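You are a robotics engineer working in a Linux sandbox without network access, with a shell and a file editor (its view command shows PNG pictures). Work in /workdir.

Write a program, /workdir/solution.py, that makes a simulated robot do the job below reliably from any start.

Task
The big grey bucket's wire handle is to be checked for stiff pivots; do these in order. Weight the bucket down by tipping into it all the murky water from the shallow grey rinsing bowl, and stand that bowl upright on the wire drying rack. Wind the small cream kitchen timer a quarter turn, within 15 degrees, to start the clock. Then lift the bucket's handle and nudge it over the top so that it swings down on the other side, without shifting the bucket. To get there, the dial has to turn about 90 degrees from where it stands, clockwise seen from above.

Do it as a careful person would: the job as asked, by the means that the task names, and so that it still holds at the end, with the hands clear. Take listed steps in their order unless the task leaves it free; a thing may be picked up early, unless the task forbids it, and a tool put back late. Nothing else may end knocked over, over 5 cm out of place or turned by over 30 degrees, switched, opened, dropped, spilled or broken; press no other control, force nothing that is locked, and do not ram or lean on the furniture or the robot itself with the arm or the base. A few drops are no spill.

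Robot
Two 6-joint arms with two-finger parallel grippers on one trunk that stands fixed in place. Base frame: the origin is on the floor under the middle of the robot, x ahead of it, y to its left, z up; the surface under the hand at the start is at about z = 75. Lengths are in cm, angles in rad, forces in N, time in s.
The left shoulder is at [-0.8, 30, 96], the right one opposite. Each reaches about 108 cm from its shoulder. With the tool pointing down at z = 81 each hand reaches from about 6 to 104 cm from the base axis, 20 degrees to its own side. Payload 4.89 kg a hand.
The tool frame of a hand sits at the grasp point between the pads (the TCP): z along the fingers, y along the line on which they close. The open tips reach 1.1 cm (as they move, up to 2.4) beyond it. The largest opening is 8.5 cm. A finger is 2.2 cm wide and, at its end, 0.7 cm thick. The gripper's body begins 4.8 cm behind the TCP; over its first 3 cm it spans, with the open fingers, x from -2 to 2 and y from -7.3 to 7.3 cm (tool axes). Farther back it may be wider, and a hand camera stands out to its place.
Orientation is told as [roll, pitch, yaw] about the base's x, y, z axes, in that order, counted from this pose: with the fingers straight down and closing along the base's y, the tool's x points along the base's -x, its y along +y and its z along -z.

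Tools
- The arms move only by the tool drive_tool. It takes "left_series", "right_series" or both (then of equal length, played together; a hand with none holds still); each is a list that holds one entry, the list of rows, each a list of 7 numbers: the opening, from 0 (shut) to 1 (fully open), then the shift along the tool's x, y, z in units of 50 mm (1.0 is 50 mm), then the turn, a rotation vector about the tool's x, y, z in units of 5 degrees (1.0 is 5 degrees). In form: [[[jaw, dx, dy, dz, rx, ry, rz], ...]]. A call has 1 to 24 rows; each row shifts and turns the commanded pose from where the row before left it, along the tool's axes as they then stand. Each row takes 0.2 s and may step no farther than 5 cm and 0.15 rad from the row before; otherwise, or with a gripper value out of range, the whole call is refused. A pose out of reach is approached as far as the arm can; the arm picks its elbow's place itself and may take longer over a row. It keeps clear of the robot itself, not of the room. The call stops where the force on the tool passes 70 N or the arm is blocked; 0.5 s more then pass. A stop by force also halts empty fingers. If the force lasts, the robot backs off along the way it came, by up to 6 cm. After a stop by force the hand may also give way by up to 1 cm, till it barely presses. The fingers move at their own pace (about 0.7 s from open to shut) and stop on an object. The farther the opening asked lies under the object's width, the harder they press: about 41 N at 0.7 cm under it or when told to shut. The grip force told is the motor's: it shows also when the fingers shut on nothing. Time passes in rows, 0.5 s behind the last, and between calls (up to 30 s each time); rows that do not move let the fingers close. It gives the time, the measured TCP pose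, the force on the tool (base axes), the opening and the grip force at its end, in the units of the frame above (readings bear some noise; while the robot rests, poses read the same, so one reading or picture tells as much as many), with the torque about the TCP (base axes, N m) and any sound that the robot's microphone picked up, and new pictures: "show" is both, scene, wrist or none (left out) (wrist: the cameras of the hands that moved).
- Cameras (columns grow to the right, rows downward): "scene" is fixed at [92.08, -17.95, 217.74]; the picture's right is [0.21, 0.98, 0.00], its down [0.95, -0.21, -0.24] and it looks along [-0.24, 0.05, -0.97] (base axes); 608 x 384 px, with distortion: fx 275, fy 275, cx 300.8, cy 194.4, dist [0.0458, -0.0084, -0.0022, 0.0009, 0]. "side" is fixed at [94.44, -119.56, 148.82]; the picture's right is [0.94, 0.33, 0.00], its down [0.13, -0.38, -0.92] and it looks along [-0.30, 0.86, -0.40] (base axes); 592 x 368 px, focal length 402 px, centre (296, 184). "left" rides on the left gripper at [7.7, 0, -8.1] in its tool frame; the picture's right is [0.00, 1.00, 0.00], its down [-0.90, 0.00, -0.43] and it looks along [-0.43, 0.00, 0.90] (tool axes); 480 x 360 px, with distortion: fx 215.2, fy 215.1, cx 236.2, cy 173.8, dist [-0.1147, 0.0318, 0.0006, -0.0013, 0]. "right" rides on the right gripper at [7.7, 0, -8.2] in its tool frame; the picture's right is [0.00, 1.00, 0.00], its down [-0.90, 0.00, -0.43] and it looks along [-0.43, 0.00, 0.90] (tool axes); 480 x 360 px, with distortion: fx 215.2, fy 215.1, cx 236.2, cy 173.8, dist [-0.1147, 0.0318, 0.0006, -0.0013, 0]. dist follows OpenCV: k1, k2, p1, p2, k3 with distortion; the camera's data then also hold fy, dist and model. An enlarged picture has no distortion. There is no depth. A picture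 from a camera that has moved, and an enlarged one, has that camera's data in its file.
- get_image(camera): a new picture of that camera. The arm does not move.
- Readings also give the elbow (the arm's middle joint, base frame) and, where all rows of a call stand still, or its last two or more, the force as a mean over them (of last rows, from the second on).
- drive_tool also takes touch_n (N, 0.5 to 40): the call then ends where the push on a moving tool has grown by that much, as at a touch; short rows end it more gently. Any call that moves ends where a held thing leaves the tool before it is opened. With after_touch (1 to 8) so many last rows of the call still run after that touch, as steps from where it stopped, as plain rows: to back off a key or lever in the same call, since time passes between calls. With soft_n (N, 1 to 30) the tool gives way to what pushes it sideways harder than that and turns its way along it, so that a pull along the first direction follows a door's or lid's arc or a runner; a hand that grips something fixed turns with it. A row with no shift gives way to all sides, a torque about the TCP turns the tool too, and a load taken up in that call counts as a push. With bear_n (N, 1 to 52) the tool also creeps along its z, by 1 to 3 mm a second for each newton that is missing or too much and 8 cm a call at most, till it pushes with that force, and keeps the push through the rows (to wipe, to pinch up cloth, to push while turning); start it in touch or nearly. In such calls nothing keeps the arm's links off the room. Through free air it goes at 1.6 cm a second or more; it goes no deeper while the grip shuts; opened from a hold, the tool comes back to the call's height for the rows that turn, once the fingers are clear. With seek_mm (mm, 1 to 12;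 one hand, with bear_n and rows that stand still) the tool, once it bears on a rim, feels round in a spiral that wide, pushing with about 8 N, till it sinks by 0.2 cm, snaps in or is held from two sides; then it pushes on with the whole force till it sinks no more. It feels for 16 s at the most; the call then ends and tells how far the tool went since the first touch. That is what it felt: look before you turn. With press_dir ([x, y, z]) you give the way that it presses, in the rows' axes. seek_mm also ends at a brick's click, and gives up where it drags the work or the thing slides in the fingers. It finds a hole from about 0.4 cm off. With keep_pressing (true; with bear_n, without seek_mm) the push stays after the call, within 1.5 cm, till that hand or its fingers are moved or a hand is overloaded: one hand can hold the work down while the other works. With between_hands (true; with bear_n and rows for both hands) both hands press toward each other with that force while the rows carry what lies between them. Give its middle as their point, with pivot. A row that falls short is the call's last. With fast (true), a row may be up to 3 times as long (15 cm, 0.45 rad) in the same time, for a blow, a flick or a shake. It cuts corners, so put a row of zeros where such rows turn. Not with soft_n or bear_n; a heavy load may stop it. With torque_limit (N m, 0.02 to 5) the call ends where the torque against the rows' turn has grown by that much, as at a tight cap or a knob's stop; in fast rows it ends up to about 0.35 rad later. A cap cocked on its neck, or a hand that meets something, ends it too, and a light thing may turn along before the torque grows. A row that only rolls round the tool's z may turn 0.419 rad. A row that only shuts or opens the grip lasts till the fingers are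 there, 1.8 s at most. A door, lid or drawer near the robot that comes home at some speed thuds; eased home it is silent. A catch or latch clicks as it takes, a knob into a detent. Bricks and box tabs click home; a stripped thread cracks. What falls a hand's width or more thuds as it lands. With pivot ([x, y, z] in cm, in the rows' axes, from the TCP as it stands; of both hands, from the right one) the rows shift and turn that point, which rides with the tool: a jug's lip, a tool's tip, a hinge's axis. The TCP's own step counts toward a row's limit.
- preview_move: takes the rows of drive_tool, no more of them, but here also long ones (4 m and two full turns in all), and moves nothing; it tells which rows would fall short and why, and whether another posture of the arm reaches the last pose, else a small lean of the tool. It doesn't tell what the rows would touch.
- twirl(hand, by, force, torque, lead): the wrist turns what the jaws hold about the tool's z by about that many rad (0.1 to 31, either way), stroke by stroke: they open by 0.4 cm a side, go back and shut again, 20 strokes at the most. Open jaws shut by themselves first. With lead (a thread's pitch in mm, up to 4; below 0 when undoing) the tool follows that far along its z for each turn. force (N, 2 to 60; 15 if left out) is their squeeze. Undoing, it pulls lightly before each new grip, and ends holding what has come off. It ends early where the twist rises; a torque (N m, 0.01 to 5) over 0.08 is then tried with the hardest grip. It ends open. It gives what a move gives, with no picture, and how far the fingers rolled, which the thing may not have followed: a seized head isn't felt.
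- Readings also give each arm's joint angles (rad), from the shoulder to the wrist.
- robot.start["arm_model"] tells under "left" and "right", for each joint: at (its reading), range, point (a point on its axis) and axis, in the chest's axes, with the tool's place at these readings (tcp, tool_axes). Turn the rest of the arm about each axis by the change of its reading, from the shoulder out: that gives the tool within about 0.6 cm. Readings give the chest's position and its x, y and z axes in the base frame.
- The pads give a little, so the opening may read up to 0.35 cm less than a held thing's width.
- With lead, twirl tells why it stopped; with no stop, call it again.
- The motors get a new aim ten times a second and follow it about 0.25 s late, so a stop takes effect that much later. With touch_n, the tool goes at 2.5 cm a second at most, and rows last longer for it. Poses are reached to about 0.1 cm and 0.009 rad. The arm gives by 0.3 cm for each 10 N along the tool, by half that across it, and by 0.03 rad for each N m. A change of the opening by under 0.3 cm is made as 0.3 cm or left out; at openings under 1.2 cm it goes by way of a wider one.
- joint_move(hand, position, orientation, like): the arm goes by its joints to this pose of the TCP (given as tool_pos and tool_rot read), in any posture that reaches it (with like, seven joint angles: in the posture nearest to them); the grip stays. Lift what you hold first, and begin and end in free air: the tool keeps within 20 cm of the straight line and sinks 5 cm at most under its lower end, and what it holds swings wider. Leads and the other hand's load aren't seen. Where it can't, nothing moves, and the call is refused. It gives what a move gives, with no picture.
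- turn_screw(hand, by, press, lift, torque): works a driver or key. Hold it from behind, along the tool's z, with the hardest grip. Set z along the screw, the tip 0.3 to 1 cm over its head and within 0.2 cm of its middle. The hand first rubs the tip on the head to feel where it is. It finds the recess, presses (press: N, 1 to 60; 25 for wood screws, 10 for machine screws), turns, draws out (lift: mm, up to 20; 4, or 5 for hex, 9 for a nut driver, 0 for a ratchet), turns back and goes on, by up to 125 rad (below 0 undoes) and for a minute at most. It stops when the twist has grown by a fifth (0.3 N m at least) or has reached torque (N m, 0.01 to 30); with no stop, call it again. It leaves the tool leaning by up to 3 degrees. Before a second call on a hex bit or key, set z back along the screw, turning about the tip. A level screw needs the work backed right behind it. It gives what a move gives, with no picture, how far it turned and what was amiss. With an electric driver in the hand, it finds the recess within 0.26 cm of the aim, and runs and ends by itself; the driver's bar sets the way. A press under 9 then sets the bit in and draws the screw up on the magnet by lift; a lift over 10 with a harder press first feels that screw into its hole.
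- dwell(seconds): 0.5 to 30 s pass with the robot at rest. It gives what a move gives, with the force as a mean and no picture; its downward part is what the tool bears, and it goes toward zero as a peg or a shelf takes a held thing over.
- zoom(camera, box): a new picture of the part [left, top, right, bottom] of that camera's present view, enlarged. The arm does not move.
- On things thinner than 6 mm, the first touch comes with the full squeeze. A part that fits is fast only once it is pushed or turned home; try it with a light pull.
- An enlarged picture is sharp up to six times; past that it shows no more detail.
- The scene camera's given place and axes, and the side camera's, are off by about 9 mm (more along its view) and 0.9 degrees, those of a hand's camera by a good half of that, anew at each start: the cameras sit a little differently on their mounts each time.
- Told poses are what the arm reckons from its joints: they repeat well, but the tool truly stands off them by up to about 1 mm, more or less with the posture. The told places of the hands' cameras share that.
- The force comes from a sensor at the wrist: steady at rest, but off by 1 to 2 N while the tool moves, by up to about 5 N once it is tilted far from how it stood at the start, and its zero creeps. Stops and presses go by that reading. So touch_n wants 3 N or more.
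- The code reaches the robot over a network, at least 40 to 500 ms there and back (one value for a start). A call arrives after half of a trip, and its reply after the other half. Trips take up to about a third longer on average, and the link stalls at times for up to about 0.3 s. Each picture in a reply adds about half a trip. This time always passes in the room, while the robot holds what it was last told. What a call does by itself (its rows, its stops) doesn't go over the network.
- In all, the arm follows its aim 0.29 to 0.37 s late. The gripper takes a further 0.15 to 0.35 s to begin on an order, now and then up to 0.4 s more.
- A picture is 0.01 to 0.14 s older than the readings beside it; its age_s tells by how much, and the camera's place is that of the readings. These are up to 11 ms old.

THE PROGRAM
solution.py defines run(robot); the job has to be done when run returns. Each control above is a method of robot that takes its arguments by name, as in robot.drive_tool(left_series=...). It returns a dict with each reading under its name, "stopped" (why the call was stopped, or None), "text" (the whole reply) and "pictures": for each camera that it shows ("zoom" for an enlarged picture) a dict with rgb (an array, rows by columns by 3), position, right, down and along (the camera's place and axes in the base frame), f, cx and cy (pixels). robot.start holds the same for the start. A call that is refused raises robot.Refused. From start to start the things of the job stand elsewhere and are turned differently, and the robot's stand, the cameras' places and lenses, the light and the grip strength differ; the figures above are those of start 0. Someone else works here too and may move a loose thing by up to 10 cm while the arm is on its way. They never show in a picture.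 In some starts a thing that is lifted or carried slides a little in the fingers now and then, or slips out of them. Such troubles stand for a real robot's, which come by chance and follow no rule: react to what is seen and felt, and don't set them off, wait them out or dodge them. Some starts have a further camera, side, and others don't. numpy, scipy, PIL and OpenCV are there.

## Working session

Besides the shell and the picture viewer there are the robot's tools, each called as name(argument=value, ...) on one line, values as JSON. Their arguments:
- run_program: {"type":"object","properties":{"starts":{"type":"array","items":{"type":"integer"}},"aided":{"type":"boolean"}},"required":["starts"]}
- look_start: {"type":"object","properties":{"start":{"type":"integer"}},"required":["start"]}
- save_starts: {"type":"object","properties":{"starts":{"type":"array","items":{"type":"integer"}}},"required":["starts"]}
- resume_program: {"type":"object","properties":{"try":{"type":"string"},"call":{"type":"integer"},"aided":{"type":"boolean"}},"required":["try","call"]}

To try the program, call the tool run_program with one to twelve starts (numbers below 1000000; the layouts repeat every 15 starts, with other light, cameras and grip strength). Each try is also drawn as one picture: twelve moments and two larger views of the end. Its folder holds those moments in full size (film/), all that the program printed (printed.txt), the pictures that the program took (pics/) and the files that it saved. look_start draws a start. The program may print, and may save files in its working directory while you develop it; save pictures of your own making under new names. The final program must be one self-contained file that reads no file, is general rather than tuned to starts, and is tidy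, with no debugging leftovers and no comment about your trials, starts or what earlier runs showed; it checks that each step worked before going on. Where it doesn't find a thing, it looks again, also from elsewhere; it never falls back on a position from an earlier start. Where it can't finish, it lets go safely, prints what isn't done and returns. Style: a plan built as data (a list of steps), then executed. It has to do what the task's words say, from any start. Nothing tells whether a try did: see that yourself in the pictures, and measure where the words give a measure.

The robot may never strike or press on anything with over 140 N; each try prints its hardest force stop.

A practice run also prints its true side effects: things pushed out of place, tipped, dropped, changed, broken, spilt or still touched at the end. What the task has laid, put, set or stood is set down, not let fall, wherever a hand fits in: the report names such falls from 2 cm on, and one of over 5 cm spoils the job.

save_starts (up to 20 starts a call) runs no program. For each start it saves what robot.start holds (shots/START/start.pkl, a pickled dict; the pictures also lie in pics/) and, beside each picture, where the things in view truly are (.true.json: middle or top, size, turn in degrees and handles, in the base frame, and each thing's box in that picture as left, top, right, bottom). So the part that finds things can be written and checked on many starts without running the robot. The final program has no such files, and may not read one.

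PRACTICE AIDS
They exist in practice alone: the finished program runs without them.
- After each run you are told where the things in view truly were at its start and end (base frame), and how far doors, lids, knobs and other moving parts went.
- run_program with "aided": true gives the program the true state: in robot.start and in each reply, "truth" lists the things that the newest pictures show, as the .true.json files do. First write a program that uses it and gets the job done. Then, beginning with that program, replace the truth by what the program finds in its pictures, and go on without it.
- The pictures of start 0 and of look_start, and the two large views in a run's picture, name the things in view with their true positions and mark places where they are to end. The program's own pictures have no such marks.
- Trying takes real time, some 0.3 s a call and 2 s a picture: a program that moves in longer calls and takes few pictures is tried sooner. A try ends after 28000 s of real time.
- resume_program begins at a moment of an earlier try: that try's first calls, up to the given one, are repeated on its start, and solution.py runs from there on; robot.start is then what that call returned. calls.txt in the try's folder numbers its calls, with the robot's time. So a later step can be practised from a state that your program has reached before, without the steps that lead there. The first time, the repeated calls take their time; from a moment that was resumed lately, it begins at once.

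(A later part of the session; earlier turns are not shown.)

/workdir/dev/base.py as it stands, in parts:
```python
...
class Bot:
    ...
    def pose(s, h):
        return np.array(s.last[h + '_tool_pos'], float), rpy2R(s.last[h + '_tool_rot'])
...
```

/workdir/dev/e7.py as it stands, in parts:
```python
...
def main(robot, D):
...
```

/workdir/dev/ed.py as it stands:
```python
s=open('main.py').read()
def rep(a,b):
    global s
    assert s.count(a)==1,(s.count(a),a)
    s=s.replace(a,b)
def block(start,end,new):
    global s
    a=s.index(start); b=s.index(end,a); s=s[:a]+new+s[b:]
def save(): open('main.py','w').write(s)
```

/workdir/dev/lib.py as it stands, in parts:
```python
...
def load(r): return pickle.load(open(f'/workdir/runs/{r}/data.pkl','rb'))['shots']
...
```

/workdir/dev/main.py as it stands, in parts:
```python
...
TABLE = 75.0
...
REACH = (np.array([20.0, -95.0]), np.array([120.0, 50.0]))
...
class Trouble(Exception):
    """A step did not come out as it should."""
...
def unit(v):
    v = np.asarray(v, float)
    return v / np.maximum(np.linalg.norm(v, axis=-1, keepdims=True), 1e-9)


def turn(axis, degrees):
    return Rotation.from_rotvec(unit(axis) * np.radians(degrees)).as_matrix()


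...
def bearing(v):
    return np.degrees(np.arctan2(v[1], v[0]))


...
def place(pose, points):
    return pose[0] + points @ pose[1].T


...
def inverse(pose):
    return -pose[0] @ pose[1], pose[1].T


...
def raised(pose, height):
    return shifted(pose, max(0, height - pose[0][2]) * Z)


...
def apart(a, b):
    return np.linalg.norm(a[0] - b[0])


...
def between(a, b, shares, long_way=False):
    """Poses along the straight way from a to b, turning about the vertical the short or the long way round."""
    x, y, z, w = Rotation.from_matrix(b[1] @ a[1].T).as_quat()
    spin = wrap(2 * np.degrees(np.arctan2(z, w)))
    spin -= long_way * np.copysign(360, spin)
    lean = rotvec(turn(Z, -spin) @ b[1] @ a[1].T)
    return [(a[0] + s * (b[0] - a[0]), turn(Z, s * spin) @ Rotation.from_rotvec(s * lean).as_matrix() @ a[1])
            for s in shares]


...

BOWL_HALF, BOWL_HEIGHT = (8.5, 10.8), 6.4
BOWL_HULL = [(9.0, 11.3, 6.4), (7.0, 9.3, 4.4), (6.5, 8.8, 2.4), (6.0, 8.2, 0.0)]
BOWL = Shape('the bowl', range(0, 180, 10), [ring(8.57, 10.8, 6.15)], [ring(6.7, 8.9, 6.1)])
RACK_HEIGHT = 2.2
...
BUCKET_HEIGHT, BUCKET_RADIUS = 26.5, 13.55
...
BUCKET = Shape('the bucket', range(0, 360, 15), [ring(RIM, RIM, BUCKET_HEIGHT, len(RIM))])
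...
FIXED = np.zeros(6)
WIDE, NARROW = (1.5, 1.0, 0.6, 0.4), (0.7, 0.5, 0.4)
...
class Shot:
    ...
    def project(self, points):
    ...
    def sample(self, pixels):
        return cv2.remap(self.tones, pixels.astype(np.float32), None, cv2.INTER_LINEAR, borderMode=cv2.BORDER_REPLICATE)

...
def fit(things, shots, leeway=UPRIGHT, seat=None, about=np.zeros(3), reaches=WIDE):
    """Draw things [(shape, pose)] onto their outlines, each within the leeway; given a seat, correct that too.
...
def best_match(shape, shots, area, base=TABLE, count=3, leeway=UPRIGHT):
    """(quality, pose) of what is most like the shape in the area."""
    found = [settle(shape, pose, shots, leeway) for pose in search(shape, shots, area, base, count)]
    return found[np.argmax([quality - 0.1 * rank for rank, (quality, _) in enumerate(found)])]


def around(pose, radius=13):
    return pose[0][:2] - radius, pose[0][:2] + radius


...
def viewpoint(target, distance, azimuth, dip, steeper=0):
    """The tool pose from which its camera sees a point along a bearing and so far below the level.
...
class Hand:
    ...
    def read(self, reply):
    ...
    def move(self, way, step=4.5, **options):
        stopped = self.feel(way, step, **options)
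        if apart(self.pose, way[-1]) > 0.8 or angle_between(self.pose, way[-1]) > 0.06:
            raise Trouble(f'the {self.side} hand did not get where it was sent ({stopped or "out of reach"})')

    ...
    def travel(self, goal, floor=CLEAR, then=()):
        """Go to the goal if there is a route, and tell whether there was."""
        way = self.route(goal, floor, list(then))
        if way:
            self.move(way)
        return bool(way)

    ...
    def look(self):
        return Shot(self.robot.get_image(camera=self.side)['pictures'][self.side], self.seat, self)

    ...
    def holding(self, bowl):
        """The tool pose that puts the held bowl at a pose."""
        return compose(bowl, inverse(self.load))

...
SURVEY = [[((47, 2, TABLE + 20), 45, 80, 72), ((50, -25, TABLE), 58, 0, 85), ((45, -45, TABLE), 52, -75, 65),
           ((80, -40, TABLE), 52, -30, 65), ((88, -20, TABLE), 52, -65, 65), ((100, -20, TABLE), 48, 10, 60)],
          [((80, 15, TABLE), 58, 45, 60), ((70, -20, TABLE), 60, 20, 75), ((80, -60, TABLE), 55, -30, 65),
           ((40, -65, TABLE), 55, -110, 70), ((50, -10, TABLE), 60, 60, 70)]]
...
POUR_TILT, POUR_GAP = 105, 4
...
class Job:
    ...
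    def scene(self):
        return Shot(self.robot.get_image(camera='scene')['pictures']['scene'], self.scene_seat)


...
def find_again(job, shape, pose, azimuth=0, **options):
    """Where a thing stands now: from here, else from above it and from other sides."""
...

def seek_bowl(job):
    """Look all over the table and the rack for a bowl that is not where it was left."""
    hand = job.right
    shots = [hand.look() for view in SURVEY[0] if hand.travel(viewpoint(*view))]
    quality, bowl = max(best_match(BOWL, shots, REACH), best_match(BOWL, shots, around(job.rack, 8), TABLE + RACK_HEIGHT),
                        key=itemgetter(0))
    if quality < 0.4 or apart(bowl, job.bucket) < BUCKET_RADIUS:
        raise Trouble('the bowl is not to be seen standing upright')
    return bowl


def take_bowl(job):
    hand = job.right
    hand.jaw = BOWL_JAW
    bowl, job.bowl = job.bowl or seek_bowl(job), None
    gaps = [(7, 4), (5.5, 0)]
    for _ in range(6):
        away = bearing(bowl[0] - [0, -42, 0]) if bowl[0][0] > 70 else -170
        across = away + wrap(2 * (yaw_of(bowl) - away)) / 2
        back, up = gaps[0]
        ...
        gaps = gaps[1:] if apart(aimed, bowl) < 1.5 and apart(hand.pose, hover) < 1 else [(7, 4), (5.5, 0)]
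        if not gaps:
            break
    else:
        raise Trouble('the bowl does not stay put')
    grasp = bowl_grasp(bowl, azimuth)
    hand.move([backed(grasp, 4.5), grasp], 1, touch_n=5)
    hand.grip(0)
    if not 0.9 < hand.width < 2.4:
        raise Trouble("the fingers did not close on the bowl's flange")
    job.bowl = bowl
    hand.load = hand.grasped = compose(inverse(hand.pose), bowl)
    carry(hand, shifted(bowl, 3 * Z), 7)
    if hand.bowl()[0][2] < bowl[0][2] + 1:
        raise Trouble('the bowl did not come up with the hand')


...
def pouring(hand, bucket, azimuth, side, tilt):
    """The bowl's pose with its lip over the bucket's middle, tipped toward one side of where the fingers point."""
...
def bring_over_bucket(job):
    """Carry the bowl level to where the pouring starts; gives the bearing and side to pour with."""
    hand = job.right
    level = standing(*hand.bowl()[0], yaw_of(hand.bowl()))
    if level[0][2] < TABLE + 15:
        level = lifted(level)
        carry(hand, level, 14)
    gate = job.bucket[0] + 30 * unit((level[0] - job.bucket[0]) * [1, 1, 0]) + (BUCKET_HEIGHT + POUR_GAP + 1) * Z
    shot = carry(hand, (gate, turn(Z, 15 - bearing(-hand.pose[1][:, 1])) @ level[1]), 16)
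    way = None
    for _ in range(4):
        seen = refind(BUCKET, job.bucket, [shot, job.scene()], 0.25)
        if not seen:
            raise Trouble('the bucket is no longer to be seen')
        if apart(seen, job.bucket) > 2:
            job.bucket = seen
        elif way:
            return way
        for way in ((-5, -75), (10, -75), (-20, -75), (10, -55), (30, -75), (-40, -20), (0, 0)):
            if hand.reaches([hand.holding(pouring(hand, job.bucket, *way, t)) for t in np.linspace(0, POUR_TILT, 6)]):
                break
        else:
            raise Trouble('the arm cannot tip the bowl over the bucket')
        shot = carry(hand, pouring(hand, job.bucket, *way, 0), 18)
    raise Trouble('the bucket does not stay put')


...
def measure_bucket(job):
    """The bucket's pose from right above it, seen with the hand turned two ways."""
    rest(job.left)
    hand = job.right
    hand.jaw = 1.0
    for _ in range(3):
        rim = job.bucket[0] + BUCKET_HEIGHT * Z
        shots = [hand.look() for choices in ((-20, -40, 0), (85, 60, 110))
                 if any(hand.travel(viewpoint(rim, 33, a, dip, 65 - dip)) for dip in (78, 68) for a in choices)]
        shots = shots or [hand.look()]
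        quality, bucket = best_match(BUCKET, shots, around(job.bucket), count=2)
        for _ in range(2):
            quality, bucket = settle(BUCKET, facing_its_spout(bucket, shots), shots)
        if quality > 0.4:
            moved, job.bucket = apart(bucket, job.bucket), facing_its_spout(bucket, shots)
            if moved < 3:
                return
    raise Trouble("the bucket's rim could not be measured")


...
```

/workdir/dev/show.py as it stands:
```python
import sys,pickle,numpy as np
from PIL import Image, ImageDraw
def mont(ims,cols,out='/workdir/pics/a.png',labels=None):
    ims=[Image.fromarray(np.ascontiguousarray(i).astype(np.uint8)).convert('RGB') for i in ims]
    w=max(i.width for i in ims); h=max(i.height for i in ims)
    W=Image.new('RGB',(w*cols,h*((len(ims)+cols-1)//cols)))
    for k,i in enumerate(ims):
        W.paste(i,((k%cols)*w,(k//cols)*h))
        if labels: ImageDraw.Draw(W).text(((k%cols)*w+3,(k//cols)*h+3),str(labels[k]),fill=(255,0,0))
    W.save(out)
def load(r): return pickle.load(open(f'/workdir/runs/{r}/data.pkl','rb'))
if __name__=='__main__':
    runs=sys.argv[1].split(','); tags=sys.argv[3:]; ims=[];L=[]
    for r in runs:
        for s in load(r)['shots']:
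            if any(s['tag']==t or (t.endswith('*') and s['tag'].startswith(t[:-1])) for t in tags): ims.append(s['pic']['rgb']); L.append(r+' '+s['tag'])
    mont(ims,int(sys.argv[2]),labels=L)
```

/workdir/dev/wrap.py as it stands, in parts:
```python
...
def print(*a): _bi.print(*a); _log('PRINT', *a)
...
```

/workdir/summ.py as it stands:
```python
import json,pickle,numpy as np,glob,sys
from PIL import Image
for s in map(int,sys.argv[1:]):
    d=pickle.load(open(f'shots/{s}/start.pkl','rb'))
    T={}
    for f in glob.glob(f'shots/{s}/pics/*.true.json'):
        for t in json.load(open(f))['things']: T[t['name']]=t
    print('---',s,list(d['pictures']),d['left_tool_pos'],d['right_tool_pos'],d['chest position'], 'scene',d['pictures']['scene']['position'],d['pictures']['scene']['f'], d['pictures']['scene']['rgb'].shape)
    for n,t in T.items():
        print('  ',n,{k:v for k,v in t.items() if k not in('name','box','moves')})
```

View /workdir/pics/a.png

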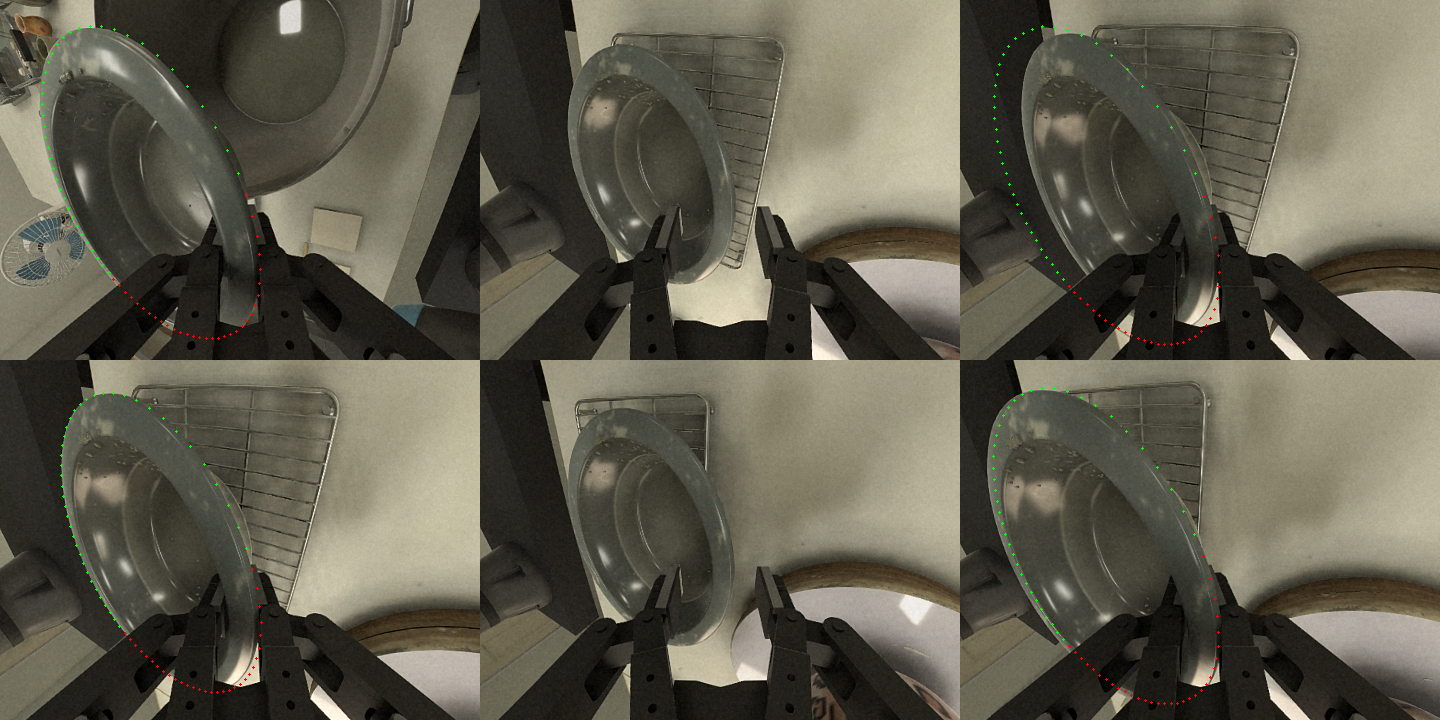

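View /workdir/pics/b.png

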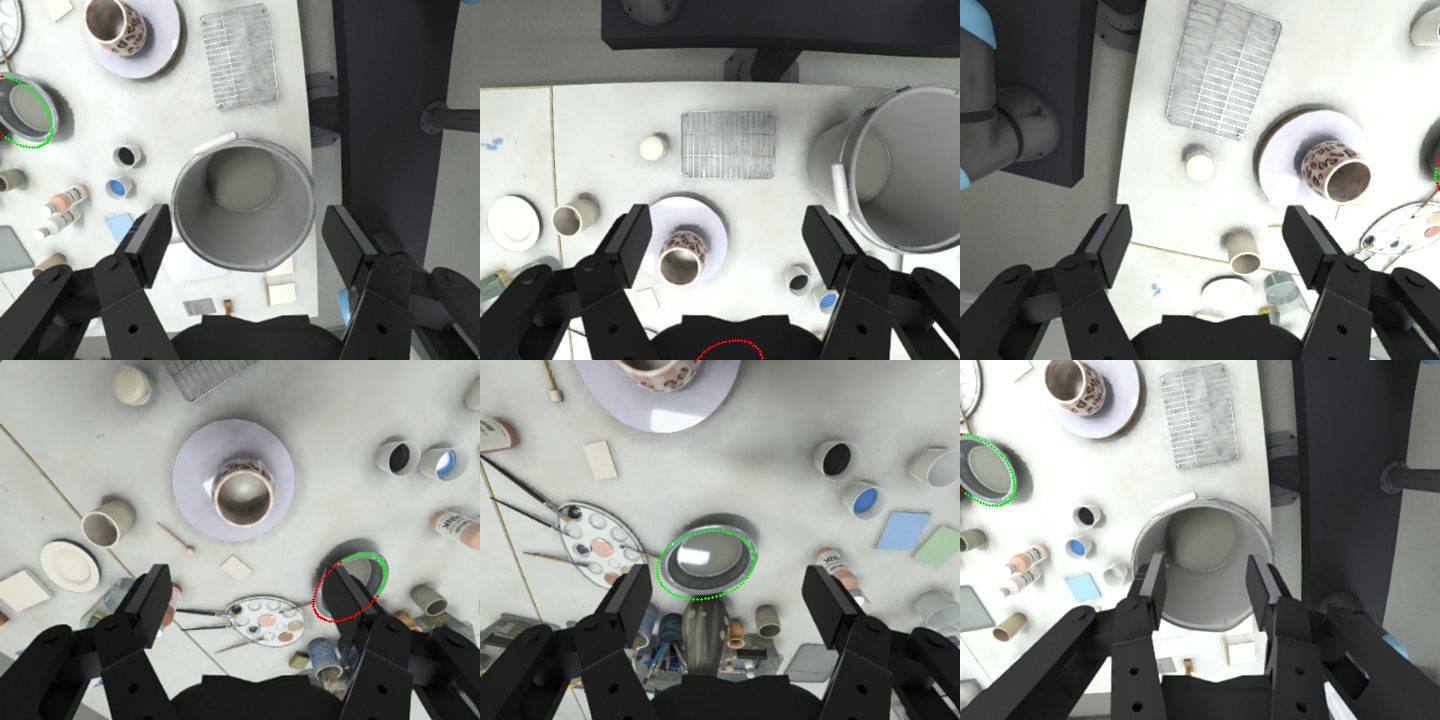

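```bash
cd /workdir/dev; cat > t17.py <<'E'
from lib import *
import glob
for r in [r.split('/')[-1] for r in sorted(glob.glob('../runs/01[2-6]*'))]:
    D=load(r); W=[d for d in D if 'watch_load' in d['tag']]; o=[]
    for a,b in zip(W,W[1:]):
        if not o or np.allclose(inverse(a['load'])[1][:,2]@inverse(g)[1][:,2],2): g=a['load']
        # slide of the grip point, from the truth: distance tcp - bowl centre
        c=np.array(a['truth']['grey rinsing bowl']['centre'])
        o.append('%.2f/%.1f/%.1f'%(a['width'],np.linalg.norm(place(b['load'],inverse(g)[0])),np.linalg.norm(c-a['pose'][0])))
    print(r,' '.join(o[:9]))
E
python t17.py
```

```text
012_start28 1.40/0.7/6.7 1.40/0.4/6.6 1.40/0.1/6.7 1.40/0.5/6.7 1.48/0.5/6.8 1.44/0.5/6.8 1.44/0.5/6.8 1.44/0.5/6.8 1.44/0.9/6.8
012_start29 1.48/0.1/6.8 1.48/0.0/6.8 1.48/0.3/6.8 1.48/0.4/6.7 1.48/0.4/6.8 1.48/0.5/6.8 1.48/0.4/6.8 1.48/0.3/6.8 1.48/1.3/6.8
013_start30 1.48/0.3/6.8 1.48/0.0/6.8 1.48/0.1/6.8 1.48/0.4/6.8 1.48/0.5/6.7 1.48/0.5/6.8 1.48/0.5/6.7 1.48/0.4/6.7 1.48/0.4/6.8
013_start31 1.48/0.1/6.8 1.48/0.1/6.8 1.48/0.4/6.7 1.48/0.1/6.8 1.48/0.2/6.8 1.48/0.5/6.8 1.48/0.5/6.7 1.48/0.4/6.8 1.48/0.1/6.8
013_start35 1.40/0.2/6.9 1.40/0.2/6.9 1.40/0.2/6.7 1.36/0.0/6.6 1.44/0.1/6.8 1.48/0.3/6.7 1.48/0.4/6.8 1.48/0.4/6.7 1.48/0.3/6.8
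013_start38 1.48/0.0/6.8 1.48/0.1/6.8 1.48/0.1/6.8 1.48/0.5/6.8 1.48/0.0/6.8 1.48/0.1/6.7 1.48/0.2/6.7 1.48/0.6/6.8 1.48/0.0/6.8
014_start32 1.48/0.6/6.9 1.48/0.4/6.8 1.48/0.6/6.9 1.48/0.5/6.8 1.48/0.5/6.9 1.48/0.3/6.8 1.48/0.3/6.8 1.48/0.8/6.8 1.48/0.4/6.8
014_start33 1.48/0.0/6.7 1.48/0.0/6.8 1.48/0.1/6.7 1.44/0.0/6.7 1.48/0.0/6.7 1.48/0.0/6.7 1.48/0.0/6.7 1.48/0.1/6.7 1.48/0.0/6.8
014_start34 1.43/0.0/6.8 1.43/0.2/6.8 1.43/0.3/6.8 1.41/0.5/6.6 1.41/0.4/6.7 1.41/0.5/6.7 1.41/0.4/6.7 1.41/0.0/6.6 1.41/0.7/6.6
014_start36 1.47/0.2/6.8 1.47/0.2/6.7 1.47/0.3/6.8 1.47/0.3/6.8 1.47/0.4/6.8 1.47/0.2/6.7 1.47/0.3/6.7 1.47/0.4/6.8 1.47/0.0/6.8
014_start37 1.40/0.0/6.7 1.40/0.0/6.8 1.40/0.2/6.8 1.40/0.3/6.8 1.48/0.3/6.8 1.44/0.2/6.8 1.44/0.3/6.8 1.44/0.2/6.9 1.44/0.1/6.8
014_start39 1.44/0.7/6.8 1.40/0.4/6.8 1.40/0.4/6.7 1.40/0.0/6.8 1.48/0.1/6.8 1.48/0.5/6.7 1.48/0.6/6.7 1.48/0.5/6.8 1.48/0.3/6.7
014_start40 1.47/0.4/6.8 1.47/0.2/6.8 1.47/0.0/6.8 1.47/0.6/6.8 1.47/0.1/6.8 1.47/0.5/6.7 1.47/0.6/6.8 1.47/0.2/6.8 1.47/0.2/6.7
014_start41 1.47/0.1/6.7 1.47/0.0/6.7 1.47/0.0/6.8 1.44/0.0/6.8 1.47/0.0/6.7 1.47/0.2/6.8 1.47/0.4/6.7 1.47/0.0/6.8 1.47/0.4/6.6
014_start42 1.39/0.7/6.7 1.39/0.2/6.7 1.36/0.4/6.7 1.36/0.0/6.8 1.45/0.4/6.8 1.48/0.5/6.7 1.48/0.5/6.8 1.48/0.0/6.9 1.48/0.5/6.7
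014_start53 1.48/0.0/6.8 1.48/0.0/6.8 1.44/0.0/6.7 1.44/0.3/6.8 1.48/0.2/6.7 1.48/0.4/6.7 1.48/0.4/6.7 1.48/0.0/6.7 1.48/0.2/6.8
015_start40 1.47/0.1/6.8 1.64/0.0/7.0 1.64/0.0/7.0 1.64/0.2/7.0 1.60/0.6/7.1 1.55/0.5/7.1 1.60/0.5/7.0 1.60/0.3/7.1 1.60/0.3/6.9
015_start41 1.47/0.0/6.8 1.44/0.2/6.7 1.44/0.4/6.7 1.44/0.0/6.8 1.47/0.3/6.8 1.47/0.4/6.8 1.47/0.4/6.8 1.47/0.3/6.8 1.47/0.4/6.7
015_start43 1.48/0.0/6.9 1.48/0.0/6.9 1.48/0.1/6.9 1.48/0.0/6.9 1.48/0.6/6.8 1.48/0.0/6.9 1.48/0.0/6.9 1.48/0.1/6.9 1.48/0.0/6.8
015_start44 1.40/0.6/6.8 1.40/0.2/6.9 1.40/0.3/6.8 1.33/0.1/6.7 1.44/0.4/6.7 1.47/0.4/6.7 1.47/0.4/6.8 1.47/0.4/6.8 1.47/0.7/6.8
015_start53 1.48/0.2/6.9 1.48/0.2/6.8 1.48/0.0/6.8 1.48/0.4/6.7 1.48/0.3/6.8 1.48/0.4/6.7 1.48/0.5/6.8 1.48/0.4/6.8 1.48/0.2/6.8
016_start61 1.40/0.2/6.8
016_start68 1.50/0.0/6.8 1.50/0.1/6.7 1.50/0.1/6.7 1.50/0.1/6.7 1.43/0.1/6.8 1.43/0.1/6.7 1.43/0.1/6.7 1.43/0.1/6.8 1.43/0.1/6.7
016_start70 1.48/0.2/6.7 1.48/0.1/6.8 1.48/0.1/6.8 1.48/0.1/6.8 1.48/0.1/6.8 1.48/0.4/6.8 1.48/0.1/6.8 1.48/0.5/6.7 1.48/0.3/6.8
```

```bash
cd /workdir/dev; cat > e2.py <<'E'
exec(open('ed.py').read())
block("def seek_bowl(","def take_bowl",'''def seek_bowl(job):
    """Look all over the table and the rack for a bowl that is not where it was left."""
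    hand, shots = job.right, []
    for views in SURVEY:
        shots += [hand.look() for view in views if hand.travel(viewpoint(*view))]
        places = ((REACH, TABLE), (around(job.rack, 8), TABLE + RACK_HEIGHT))
        quality, bowl = max((best_match(BOWL, shots, *where) for where in places), key=itemgetter(0))
        if quality > 0.3 and apart(bowl, job.bucket) > BUCKET_RADIUS:
            return find_again(job, BOWL, bowl, least=0.45)
    raise Trouble('the bowl is not to be seen standing upright')


''')
rep("""    if hand.bowl()[0][2] < bowl[0][2] + 1:
        raise Trouble('the bowl did not come up with the hand')""","""    if hand.bowl()[0][2] < bowl[0][2] + 1 or hand.width > BOWL_WALL + 0.15:
        raise Trouble('the bowl does not sit firmly in the fingers')""")
rep("if not 0.9 < hand.width < 2.4:","if abs(hand.width - BOWL_WALL) > 0.6:")
rep("BOWL_HALF, BOWL_HEIGHT = (8.5, 10.8), 6.4","BOWL_HALF, BOWL_HEIGHT, BOWL_WALL = (8.5, 10.8), 6.4, 1.45")
save()
E
python e2.py
cat > fake3.py <<'E'
_left = {'take': 1}
_carry = carry
def carry(hand, goal, rows):
    r = _carry(hand, goal, rows)
    if rows == 7 and _left['take']: _left['take'] -= 1; raise Trouble('FAKE after lift')
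    if rows == 18: raise Trouble('FAKE over bucket')
    return r
E
cat main.py wrap.py fake3.py > ../solution.py
```

```text
(no output)
```

run_program(starts=[61,62], aided=true)

```text
start 61: the program ran to its end; ended at 170 s after 102 calls; force stops 0; side effects: none; picture: runs/017_start61/film.png
truly, at the start (base frame, cm): grey rinsing bowl middle [104.7, -22.0, 78.2], turned -50.0 degrees; slop bucket middle [47.7, 8.9, 88.2], turned 12.0 degrees; wire drying rack top [43.0, -23.0, 77.2], turned -90.0 degrees; dial middle [43.9, -41.9, 79.8], turned to 0.0 degrees (shut 0.0, open 355.0); slop bucket handle middle [50.5, -4.1, 98.8], turned to 93.0 degrees (shut 93.0, open -93.0)
truly, at the end (base frame, cm): grey rinsing bowl middle [104.9, -21.8, 78.2], turned -50.0 degrees; slop bucket middle [47.7, 8.9, 88.2], turned 12.0 degrees; wire drying rack top [43.0, -23.0, 77.2], turned -90.0 degrees; dial middle [43.9, -41.9, 79.8], turned to 0.0 degrees (shut 0.0, open 355.0); slop bucket handle middle [50.5, -4.1, 98.8], turned to 93.0 degrees (shut 93.0, open -93.0); kitchen timer middle [43.9, -41.9, 76.7], turned 66.0 degrees; wire drying rack middle [43.0, -23.0, 76.1], turned -90.0 degrees; leopard spotted pot middle [69.7, -33.7, 84.5], turned -90.0 degrees
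truly, parts that move: dial turns from 0 (shut) to 355 (open) degrees: 0 at the start, 0 to 0 on the way, 0 at the end; slop bucket handle turns from 93 (shut) to -93 (open) degrees: 93 at the start, 93 to 93 on the way, 93 at the end; lilac turntable turns from 0 (shut) to 360 (open) degrees: -0 at the start, -0 to -0 on the way, -0 at the end; kitchen scale tare button slides from 0 (shut) to 2 (open) mm: -0 at the start, -0 to -0 on the way, -0 at the end
take hold of the bowl: FAKE after lift
tip the water into the bucket: FAKE over bucket
tip the water into the bucket: FAKE over bucket
tip the water into the bucket: FAKE over bucket
not done: tip the water into the bucket; stand the bowl on the rack; find the timer and read its dial; wind the timer a quarter turn; swing the bucket's handle over; take the hands clear

start 62: the program ran to its end; ended at 159 s after 92 calls; force stops 0; side effects: none; picture: runs/017_start62/film.png
truly, at the start (base frame, cm): grey rinsing bowl middle [99.7, -17.0, 78.2], turned -50.0 degrees; slop bucket middle [47.0, 15.0, 88.2], turned 0.0 degrees; wire drying rack top [38.0, -18.0, 77.2], turned -90.0 degrees; dial middle [39.0, -46.4, 79.8], turned to 0.0 degrees (shut 0.0, open 355.0); slop bucket handle middle [47.0, 1.7, 98.8], turned to 93.0 degrees (shut 93.0, open -93.0)
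truly, at the end (base frame, cm): grey rinsing bowl middle [99.9, -17.0, 78.2], turned -50.0 degrees; slop bucket middle [47.0, 15.0, 88.2], turned 0.0 degrees; wire drying rack top [38.0, -18.0, 77.2], turned -90.0 degrees; dial middle [39.0, -46.4, 79.8], turned to 0.0 degrees (shut 0.0, open 355.0); slop bucket handle middle [47.0, 1.7, 98.8], turned to 93.0 degrees (shut 93.0, open -93.0); leopard spotted pot middle [64.7, -28.7, 84.5], turned -90.0 degrees; kitchen timer middle [39.0, -46.4, 76.7], turned 32.0 degrees
truly, parts that move: dial turns from 0 (shut) to 355 (open) degrees: 0 at the start, 0 to 0 on the way, 0 at the end; slop bucket handle turns from 93 (shut) to -93 (open) degrees: 93 at the start, 93 to 93 on the way, 93 at the end; lilac turntable turns from 0 (shut) to 360 (open) degrees: -0 at the start, -0 to -0 on the way, -0 at the end
take hold of the bowl: FAKE after lift
tip the water into the bucket: FAKE over bucket
tip the water into the bucket: the right hand did not get where it was sent (out of reach)
tip the water into the bucket: the right hand did not get where it was sent (out of reach)
not done: tip the water into the bucket; stand the bowl on the rack; find the timer and read its dial; wind the timer a quarter turn; swing the bucket's handle over; take the hands clear
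```

```bash
cd /workdir/dev; cat > e3.py <<'E'
exec(open('ed.py').read())
rep("""    gate = job.bucket[0] + 30 * unit((level[0] - job.bucket[0]) * [1, 1, 0]) + (BUCKET_HEIGHT + POUR_GAP + 1) * Z
    shot = carry(hand, (gate, turn(Z, 15 - bearing(-hand.pose[1][:, 1])) @ level[1]), 16)
""","""    away = (level[0] - job.bucket[0]) * [1, 1, 0]
    if np.linalg.norm(away) > 30:
        level = job.bucket[0] + 30 * unit(away), turn(Z, 15 - bearing(-hand.pose[1][:, 1])) @ level[1]
    shot = carry(hand, raised(level, TABLE + BUCKET_HEIGHT + POUR_GAP + 1), 16)
""")
rep("        quality, bucket = best_match(BUCKET, shots, around(job.bucket), count=2)\n","        _, bucket = best_match(BUCKET, shots, around(job.bucket), count=2)\n")
save()
E
python e3.py
python - <<'E'
import ast,re,collections
src=open('/workdir/dev/main.py').read(); t=ast.parse(src)
names=collections.Counter(re.findall(r'\b\w+\b',src))
for n in ast.walk(t):
    if isinstance(n,(ast.FunctionDef,ast.ClassDef)) and names[n.name]<2: print('unused def',n.name)
    if isinstance(n,ast.Name) and isinstance(n.ctx,ast.Store) and names[n.id]<2: print('unused',n.id)
    if isinstance(n,ast.FunctionDef):
        st={x.id for x in ast.walk(n) if isinstance(x,ast.Name) and isinstance(x.ctx,ast.Store)}|{a.arg for a in n.args.args}
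        ld={x.id for x in ast.walk(n) if isinstance(x,ast.Name) and isinstance(x.ctx,ast.Load)}
        if st-ld-{'_','self'}: print(n.name,st-ld)
for i,l in enumerate(src.split('\n'),1):
    if len(l)>120: print(i,len(l),l)
E
```

```text
between {'x', 'y'}
unused def run
386 122         strips = [np.diff(shot.sample(shot.project(rim + outward * radii[..., None])).mean(-1), axis=0) for shot in shots]
387 123         return sum((np.abs(strip - np.roll(strip, 5, 1)) * (ok & np.roll(ok, 5))).sum() for strip, ok in zip(strips, seen))
644 125             job.scene_seat = fit(list(zip(shapes, found.poses)), [job.scene()], FIXED, FIXED, reaches=(4, 3, 2, 1, 0.6)).seat
793 125         hand.move([hand.holding(pouring(hand, job.bucket, azimuth, side, t)) for t in np.linspace(start, end, rows + 1)[1:]])
983 123             fits = [fit([(BUCKET, job.bucket)], [shot], FIXED, hand.seat, reaches=r) for r in (NARROW, WIDE, (2.5, *WIDE))]
```

```bash
cd /workdir/dev; cat > e4.py <<'E'
exec(open('ed.py').read())
rep("    x, y, z, w = Rotation","    *_, z, w = Rotation")
rep("""        strips = [np.diff(shot.sample(shot.project(rim + outward * radii[..., None])).mean(-1), axis=0) for shot in shots]
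        return sum((np.abs(strip - np.roll(strip, 5, 1)) * (ok & np.roll(ok, 5))).sum() for strip, ok in zip(strips, seen))
""","""        points = rim + outward * radii[..., None]
        strips = [np.diff(shot.sample(shot.project(points)).mean(-1), axis=0) for shot in shots]
        return sum((np.abs(s - np.roll(s, 5, 1)) * (ok & np.roll(ok, 5))).sum() for s, ok in zip(strips, seen))
""")
rep("""            job.scene_seat = fit(list(zip(shapes, found.poses)), [job.scene()], FIXED, FIXED, reaches=(4, 3, 2, 1, 0.6)).seat
""","""            things = list(zip(shapes, found.poses))
            job.scene_seat = fit(things, [job.scene()], FIXED, seat=FIXED, reaches=(4, 3, 2, 1, 0.6)).seat
""")
rep("""        hand.move([hand.holding(pouring(hand, job.bucket, azimuth, side, t)) for t in np.linspace(start, end, rows + 1)[1:]])
""","""        tilts = np.linspace(start, end, rows + 1)[1:]
        hand.move([hand.holding(pouring(hand, job.bucket, azimuth, side, tilt)) for tilt in tilts])
""")
rep("""            fits = [fit([(BUCKET, job.bucket)], [shot], FIXED, hand.seat, reaches=r) for r in (NARROW, WIDE, (2.5, *WIDE))]
""","""            fits = [fit([(BUCKET, job.bucket)], [shot], FIXED, seat=hand.seat, reaches=reaches)
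                    for reaches in (NARROW, WIDE, (2.5, *WIDE))]
""")
save()
E
python e4.py; cat main.py wrap.py > ../solution.py; python -c "import ast;ast.parse(open('../solution.py').read())"
```

```text
(no output)
```

run_program(starts=[105,106,107,108,109,110,111,113])

```text
start 105: the program ran to its end; ended at 202 s after 131 calls; force stops 0; side effects: none; picture: runs/018_start105/film.png
truly, at the start (base frame, cm): grey rinsing bowl middle [104.7, -17.0, 78.2], turned -50.0 degrees; slop bucket middle [44.6, 9.9, 88.2], turned -1.0 degrees; wire drying rack top [43.0, -18.0, 77.2], turned -90.0 degrees; dial middle [40.9, -62.6, 79.8], turned to 0.0 degrees (shut 0.0, open 355.0); slop bucket handle middle [44.3, -3.4, 98.8], turned to 93.0 degrees (shut 93.0, open -93.0)
truly, at the end (base frame, cm): grey rinsing bowl middle [42.9, -18.2, 80.4], turned 90.0 degrees; slop bucket middle [44.6, 9.9, 88.2], turned -1.0 degrees; wire drying rack top [43.0, -18.0, 77.2], turned -90.0 degrees; dial middle [41.0, -62.5, 79.8], turned to 90.8 degrees (shut 0.0, open 355.0); slop bucket handle middle [44.9, 23.2, 98.8], turned to -93.0 degrees (shut 93.0, open -93.0); leopard spotted pot middle [69.7, -28.7, 84.5], turned -90.0 degrees; wire drying rack middle [43.0, -18.0, 76.1], turned -90.0 degrees
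truly, parts that move: dial turns from 0 (shut) to 355 (open) degrees: 0 at the start, 0 to 96.3 on the way, 90.8 at the end; slop bucket handle turns from 93 (shut) to -93 (open) degrees: 93 at the start, -93 to 93 on the way, -93 at the end; lilac turntable turns from 0 (shut) to 360 (open) degrees: -0 at the start, -0 to -0 on the way, -0 at the end; kitchen scale tare button slides from 0 (shut) to 2 (open) mm: -0 at the start, -0 to -0 on the way, -0 at the end
bowl tipped to 106 degrees, about 360 ml poured
dial turned by 95 degrees
all done

start 106: the program ran to its end; ended at 262 s after 129 calls; force stops 0; side effects: none; picture: runs/018_start106/film.png
truly, at the start (base frame, cm): grey rinsing bowl middle [104.7, -22.0, 78.2], turned -50.0 degrees; slop bucket middle [47.7, 8.9, 88.2], turned 12.0 degrees; wire drying rack top [43.0, -23.0, 77.2], turned -90.0 degrees; dial middle [43.9, -41.9, 79.8], turned to 0.0 degrees (shut 0.0, open 355.0); slop bucket handle middle [50.5, -4.1, 98.8], turned to 93.0 degrees (shut 93.0, open -93.0)
truly, at the end (base frame, cm): grey rinsing bowl middle [43.0, -23.1, 80.4], turned 92.0 degrees; slop bucket middle [47.7, 8.9, 88.2], turned 12.0 degrees; wire drying rack top [43.0, -23.0, 77.2], turned -90.0 degrees; dial middle [44.2, -41.9, 79.8], turned to 86.9 degrees (shut 0.0, open 355.0); slop bucket handle middle [44.9, 21.9, 98.8], turned to -93.0 degrees (shut 93.0, open -93.0); kitchen timer middle [44.2, -41.9, 76.7], turned 62.0 degrees; wire drying rack middle [43.0, -23.0, 76.1], turned -90.0 degrees; leopard spotted pot middle [69.7, -33.7, 84.5], turned -90.0 degrees
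truly, parts that move: dial turns from 0 (shut) to 355 (open) degrees: 0 at the start, 0 to 94.1 on the way, 86.9 at the end; slop bucket handle turns from 93 (shut) to -93 (open) degrees: 93 at the start, -93 to 93 on the way, -93 at the end; lilac turntable turns from 0 (shut) to 360 (open) degrees: -0 at the start, -0 to -0 on the way, -0 at the end; kitchen scale tare button slides from 0 (shut) to 2 (open) mm: -0 at the start, -0 to -0 on the way, -0 at the end
bowl tipped to 105 degrees, about 290 ml poured
dial turned by 93 degrees
all done

start 107: the program ran to its end; ended at 207 s after 128 calls; force stops 0; side effects: none; picture: runs/018_start107/film.png
truly, at the start (base frame, cm): grey rinsing bowl middle [99.7, -17.0, 78.2], turned -50.0 degrees; slop bucket middle [47.0, 15.0, 88.2], turned 0.0 degrees; wire drying rack top [38.0, -18.0, 77.2], turned -90.0 degrees; dial middle [39.0, -46.4, 79.8], turned to 0.0 degrees (shut 0.0, open 355.0); slop bucket handle middle [47.0, 1.7, 98.8], turned to 93.0 degrees (shut 93.0, open -93.0)
truly, at the end (base frame, cm): grey rinsing bowl middle [37.8, -18.1, 80.4], turned 88.0 degrees; slop bucket middle [47.0, 15.0, 88.2], turned 0.0 degrees; wire drying rack top [38.0, -18.0, 77.2], turned -90.0 degrees; dial middle [39.0, -46.5, 79.8], turned to 90.6 degrees (shut 0.0, open 355.0); slop bucket handle middle [47.0, 28.3, 98.8], turned to -93.0 degrees (shut 93.0, open -93.0); leopard spotted pot middle [64.7, -28.7, 84.5], turned -90.0 degrees; kitchen timer middle [39.0, -46.5, 76.7], turned 32.0 degrees; wire drying rack middle [38.0, -18.0, 76.1], turned -90.0 degrees
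truly, parts that move: dial turns from 0 (shut) to 355 (open) degrees: 0 at the start, 0 to 96.4 on the way, 90.6 at the end; slop bucket handle turns from 93 (shut) to -93 (open) degrees: 93 at the start, -93 to 93 on the way, -93 at the end; lilac turntable turns from 0 (shut) to 360 (open) degrees: -0 at the start, -0 to -0 on the way, -0 at the end; kitchen scale tare button slides from 0 (shut) to 2 (open) mm: -0 at the start, -0 to -0 on the way, -0 at the end
bowl tipped to 107 degrees, about 290 ml poured
dial turned by 96 degrees
all done

start 108: the program ran to its end; ended at 239 s after 132 calls; force stops 0; side effects: none; picture: runs/018_start108/film.png
truly, at the start (base frame, cm): grey rinsing bowl middle [99.7, -22.0, 78.2], turned -50.0 degrees; slop bucket middle [47.0, 10.0, 88.2], turned 0.0 degrees; wire drying rack top [38.0, -23.0, 77.2], turned -90.0 degrees; dial middle [36.5, -57.1, 79.8], turned to 0.0 degrees (shut 0.0, open 355.0); slop bucket handle middle [47.0, -3.3, 98.8], turned to 93.0 degrees (shut 93.0, open -93.0)
truly, at the end (base frame, cm): grey rinsing bowl middle [37.9, -23.0, 80.4], turned 90.0 degrees; slop bucket middle [47.0, 10.0, 88.2], turned 0.0 degrees; wire drying rack top [38.0, -23.0, 77.2], turned -90.0 degrees; dial middle [36.6, -57.0, 79.8], turned to 89.7 degrees (shut 0.0, open 355.0); slop bucket handle middle [47.0, 23.3, 98.8], turned to -93.0 degrees (shut 93.0, open -93.0); leopard spotted pot middle [64.7, -33.7, 84.5], turned -90.0 degrees; wire drying rack middle [38.0, -23.0, 76.1], turned -90.0 degrees; lilac turntable middle [63.9, -35.4, 78.2], turned to -0.0 degrees (shut 0.0, open 360.0)
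truly, parts that move: dial turns from 0 (shut) to 355 (open) degrees: 0 at the start, 0 to 96.5 on the way, 89.7 at the end; slop bucket handle turns from 93 (shut) to -93 (open) degrees: 93 at the start, -93 to 93 on the way, -93 at the end; lilac turntable turns from 0 (shut) to 360 (open) degrees: -0 at the start, -0 to -0 on the way, -0 at the end; kitchen scale tare button slides from 0 (shut) to 2 (open) mm: -0 at the start, -0 to -0 on the way, -0 at the end
bowl tipped to 105 degrees, about 330 ml poured
dial turned by 96 degrees
all done

start 109: the program ran to its end; ended at 212 s after 130 calls; force stops 0; side effects: none; picture: runs/018_start109/film.png
truly, at the start (base frame, cm): grey rinsing bowl middle [104.7, -22.0, 78.2], turned -50.0 degrees; slop bucket middle [48.8, 10.8, 88.2], turned 3.0 degrees; wire drying rack top [43.0, -23.0, 77.2], turned -90.0 degrees; dial middle [32.5, -46.0, 79.8], turned to 0.0 degrees (shut 0.0, open 355.0); slop bucket handle middle [49.5, -2.5, 98.8], turned to 93.0 degrees (shut 93.0, open -93.0)
truly, at the end (base frame, cm): grey rinsing bowl middle [42.8, -23.0, 80.4], turned 91.0 degrees; slop bucket middle [48.8, 10.8, 88.2], turned 3.0 degrees; wire drying rack top [43.0, -23.0, 77.2], turned -90.0 degrees; dial middle [32.4, -46.1, 79.8], turned to 90.0 degrees (shut 0.0, open 355.0); slop bucket handle middle [48.1, 24.0, 98.8], turned to -93.0 degrees (shut 93.0, open -93.0); kitchen timer middle [32.4, -46.1, 76.7], turned 26.0 degrees; wire drying rack middle [43.0, -23.0, 76.1], turned -90.0 degrees; leopard spotted pot middle [69.7, -33.7, 84.5], turned -90.0 degrees
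truly, parts that move: dial turns from 0 (shut) to 355 (open) degrees: 0 at the start, 0 to 95.9 on the way, 90 at the end; slop bucket handle turns from 93 (shut) to -93 (open) degrees: 93 at the start, -93 to 93 on the way, -93 at the end; lilac turntable turns from 0 (shut) to 360 (open) degrees: -0 at the start, -0 to -0 on the way, -0 at the end; kitchen scale tare button slides from 0 (shut) to 2 (open) mm: -0 at the start, -0 to -0 on the way, -0 at the end
bowl tipped to 105 degrees, about 350 ml poured
dial turned by 95 degrees
all done

start 110: the program ran to its end; ended at 209 s after 136 calls; force stops 0; side effects: none; picture: runs/018_start110/film.png
truly, at the start (base frame, cm): grey rinsing bowl middle [99.7, -22.0, 78.2], turned -50.0 degrees; slop bucket middle [47.0, 10.0, 88.2], turned 0.0 degrees; wire drying rack top [38.0, -23.0, 77.2], turned -90.0 degrees; dial middle [37.0, -40.3, 79.8], turned to 0.0 degrees (shut 0.0, open 355.0); slop bucket handle middle [47.0, -3.3, 98.8], turned to 93.0 degrees (shut 93.0, open -93.0)
truly, at the end (base frame, cm): grey rinsing bowl middle [37.8, -23.1, 80.4], turned 88.0 degrees; slop bucket middle [47.0, 10.0, 88.2], turned 0.0 degrees; wire drying rack top [38.0, -23.0, 77.2], turned -90.0 degrees; dial middle [37.0, -40.4, 79.8], turned to 90.9 degrees (shut 0.0, open 355.0); slop bucket handle middle [47.0, 23.3, 98.8], turned to -93.0 degrees (shut 93.0, open -93.0); leopard spotted pot middle [64.7, -33.7, 84.5], turned -90.0 degrees; kitchen timer middle [37.0, -40.4, 76.7], turned 2.0 degrees; wire drying rack middle [38.0, -23.0, 76.1], turned -90.0 degrees; lilac turntable middle [63.9, -35.4, 78.2], turned to -0.0 degrees (shut 0.0, open 360.0)
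truly, parts that move: dial turns from 0 (shut) to 355 (open) degrees: 0 at the start, 0 to 96.5 on the way, 90.9 at the end; slop bucket handle turns from 93 (shut) to -93 (open) degrees: 93 at the start, -93 to 93 on the way, -93 at the end; lilac turntable turns from 0 (shut) to 360 (open) degrees: -0 at the start, -0 to -0 on the way, -0 at the end; kitchen scale tare button slides from 0 (shut) to 2 (open) mm: -0 at the start, -0 to -0 on the way, -0 at the end
bowl tipped to 106 degrees, about 280 ml poured
dial turned by 97 degrees
all done

start 111: the program ran to its end; ended at 220 s after 134 calls; force stops 0; side effects: none; picture: runs/018_start111/film.png
truly, at the start (base frame, cm): grey rinsing bowl middle [99.7, -22.0, 78.2], turned -50.0 degrees; slop bucket middle [43.7, 9.9, 88.2], turned 6.0 degrees; wire drying rack top [38.0, -23.0, 77.2], turned -90.0 degrees; dial middle [40.9, -54.1, 79.8], turned to 0.0 degrees (shut 0.0, open 355.0); slop bucket handle middle [45.1, -3.3, 98.8], turned to 93.0 degrees (shut 93.0, open -93.0)
truly, at the end (base frame, cm): grey rinsing bowl middle [37.7, -23.0, 80.4], turned 86.0 degrees; slop bucket middle [43.7, 9.9, 88.2], turned 6.0 degrees; wire drying rack top [38.0, -23.0, 77.2], turned -90.0 degrees; dial middle [40.8, -54.3, 79.8], turned to 90.8 degrees (shut 0.0, open 355.0); slop bucket handle middle [42.3, 23.1, 98.8], turned to -93.0 degrees (shut 93.0, open -93.0); leopard spotted pot middle [64.7, -33.7, 84.5], turned -90.0 degrees; wire drying rack middle [38.0, -23.0, 76.1], turned -90.0 degrees; kitchen timer middle [40.8, -54.3, 76.7], turned -75.0 degrees; lilac turntable middle [63.9, -35.4, 78.2], turned to -0.0 degrees (shut 0.0, open 360.0)
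truly, parts that move: dial turns from 0 (shut) to 355 (open) degrees: 0 at the start, 0 to 96.7 on the way, 90.8 at the end; slop bucket handle turns from 93 (shut) to -93 (open) degrees: 93 at the start, -93 to 93 on the way, -93 at the end; lilac turntable turns from 0 (shut) to 360 (open) degrees: -0 at the start, -0 to -0 on the way, -0 at the end; kitchen scale tare button slides from 0 (shut) to 2 (open) mm: -0 at the start, -0 to -0 on the way, -0 at the end
bowl tipped to 105 degrees, about 320 ml poured
dial turned by 97 degrees
all done

start 113: the program ran to its end; ended at 210 s after 129 calls; force stops 0; side effects: none; picture: runs/018_start113/film.png
truly, at the start (base frame, cm): grey rinsing bowl middle [99.7, -22.0, 78.2], turned -50.0 degrees; slop bucket middle [45.0, 6.3, 88.2], turned -88.0 degrees; wire drying rack top [38.0, -23.0, 77.2], turned -90.0 degrees; dial middle [40.5, -44.9, 79.8], turned to 0.0 degrees (shut 0.0, open 355.0); slop bucket handle middle [31.7, 5.7, 98.8], turned to 93.0 degrees (shut 93.0, open -93.0)
truly, at the end (base frame, cm): grey rinsing bowl middle [37.8, -23.2, 80.4], turned 91.0 degrees; slop bucket middle [45.0, 6.3, 88.2], turned -88.0 degrees; wire drying rack top [38.0, -23.0, 77.2], turned -90.0 degrees; dial middle [40.5, -45.1, 79.8], turned to 89.4 degrees (shut 0.0, open 355.0); slop bucket handle middle [58.3, 6.9, 98.8], turned to -93.0 degrees (shut 93.0, open -93.0); leopard spotted pot middle [64.7, -33.7, 84.5], turned -90.0 degrees; kitchen timer middle [40.5, -45.1, 76.7], turned -4.0 degrees; wire drying rack middle [38.0, -23.0, 76.1], turned -90.0 degrees; lilac turntable middle [63.9, -35.4, 78.2], turned to -0.0 degrees (shut 0.0, open 360.0)
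truly, parts that move: dial turns from 0 (shut) to 355 (open) degrees: 0 at the start, 0 to 94.6 on the way, 89.4 at the end; slop bucket handle turns from 93 (shut) to -93 (open) degrees: 93 at the start, -93 to 93 on the way, -93 at the end; lilac turntable turns from 0 (shut) to 360 (open) degrees: -0 at the start, -0 to -0 on the way, -0 at the end; kitchen scale tare button slides from 0 (shut) to 2 (open) mm: -0 at the start, -0 to -0 on the way, -0 at the end
bowl tipped to 105 degrees, about 390 ml poured
dial turned by 95 degrees
all done
```

```bash
cd /workdir/dev; python summ.py 018; cat ../runs/018_start106/printed.txt; grep -h "watch" ../runs/018*/log.txt | awk '{print $NF}' | sort -n | tail -5
```

```text
018_start105 | sv2 0.60/0.63/0.73 | bowl3 q0.71 e0.0 | bkt2 q0.50 e0.0 | rack2 q0.60 e0.0 | tim1 q0.68 e0.0 | rb6 q0.50 e0.0 | push1 q0.68 e0.0 | watch q0.44 e0.0 sag12 | tick6 0.51 | dial 95.13  0.94 | hc 0.43/0.37 | prev5
018_start106 | sv2 0.70/0.71/0.76 | bowl3 q0.70 e0.0 | bkt2 q0.56 e0.0 | rack2 q0.62 e0.0 | tim1 q0.63 e0.0 | rb6 q0.45 e0.0 | push1 q0.68 e0.0 | watch q0.48 e0.0 sag7 | tick6 0.50 | dial 92.82  0.94 | hc 0.38/0.35 | prev2
018_start107 | sv2 0.64/0.78/0.76 | bowl3 q0.65 e0.0 | bkt2 q0.41 e0.0 | rack2 q0.73 e0.0 | tim1 q0.69 e0.0 | rb6 q0.43 e0.0 | push1 q0.47 e0.0 | watch q0.43 e0.0 sag3 | tick6 0.54 | dial 96.46  0.96 | hc 0.37/0.39 | prev3
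018_start108 | sv2 0.72/0.72/0.77 | bowl3 q0.58 e0.0 | bkt2 q0.57 e0.0 | rack2 q0.64 e0.0 | tim1 q0.71 e0.0 | rb6 q0.58 e0.0 | push1 q0.70 e0.0 | watch q0.47 e0.0 sag6 | tick6 0.47 | dial 96.08  0.96 | hc 0.40/0.39 | prev6
018_start109 | sv2 0.65/0.75/0.80 | bowl3 q0.55 e0.0 | bkt2 q0.59 e0.0 | rack2 q0.66 e0.0 | tim1 q0.64 e0.0 | rb6 q0.54 e0.0 | push1 q0.71 e0.0 | watch q0.50 e0.0 sag3 | tick6 0.49 | dial 94.86  0.98 | hc 0.37/0.38 | prev5
018_start110 | sv2 0.69/0.73/0.77 | bowl3 q0.54 e0.0 | bkt2 q0.50 e0.0 | rack2 q0.72 e0.0 | tim1 q0.67 e0.0 | rb7 q0.42 e0.0 | push1 q0.67 e0.0 | watch q0.48 e0.0 sag6 | tick7 0.03 | dial 96.73  0.98 | hc 0.42/0.39 | prev7
018_start111 | sv2 0.73/0.77/0.81 | bowl3 q0.53 e0.0 | bkt2 q0.57 e0.0 | rack2 q0.70 e0.0 | tim1 q0.76 e0.0 | rb6 q0.54 e0.0 | push1 q0.73 e0.0 | watch q0.44 e0.0 sag4 | tick6 0.39 | dial 96.56  0.98 | hc 0.38/0.33 | prev5
018_start113 | sv2 0.65/0.69/0.76 | bowl3 q0.72 e0.0 | bkt2 q0.39 e0.0 | rack2 q0.62 e0.0 | tim1 q0.65 e0.0 | rb6 q0.55 e0.0 | push1 q0.64 e0.0 | watch q0.44 e0.0 sag5 | tick6 0.45 | dial 94.99  0.94 | hc 0.21/0.36 | prev5
bowl tipped to 105 degrees, about 290 ml poured
dial turned by 93 degrees
all done
5.4
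5.5
6.4
6.7
12.3
```

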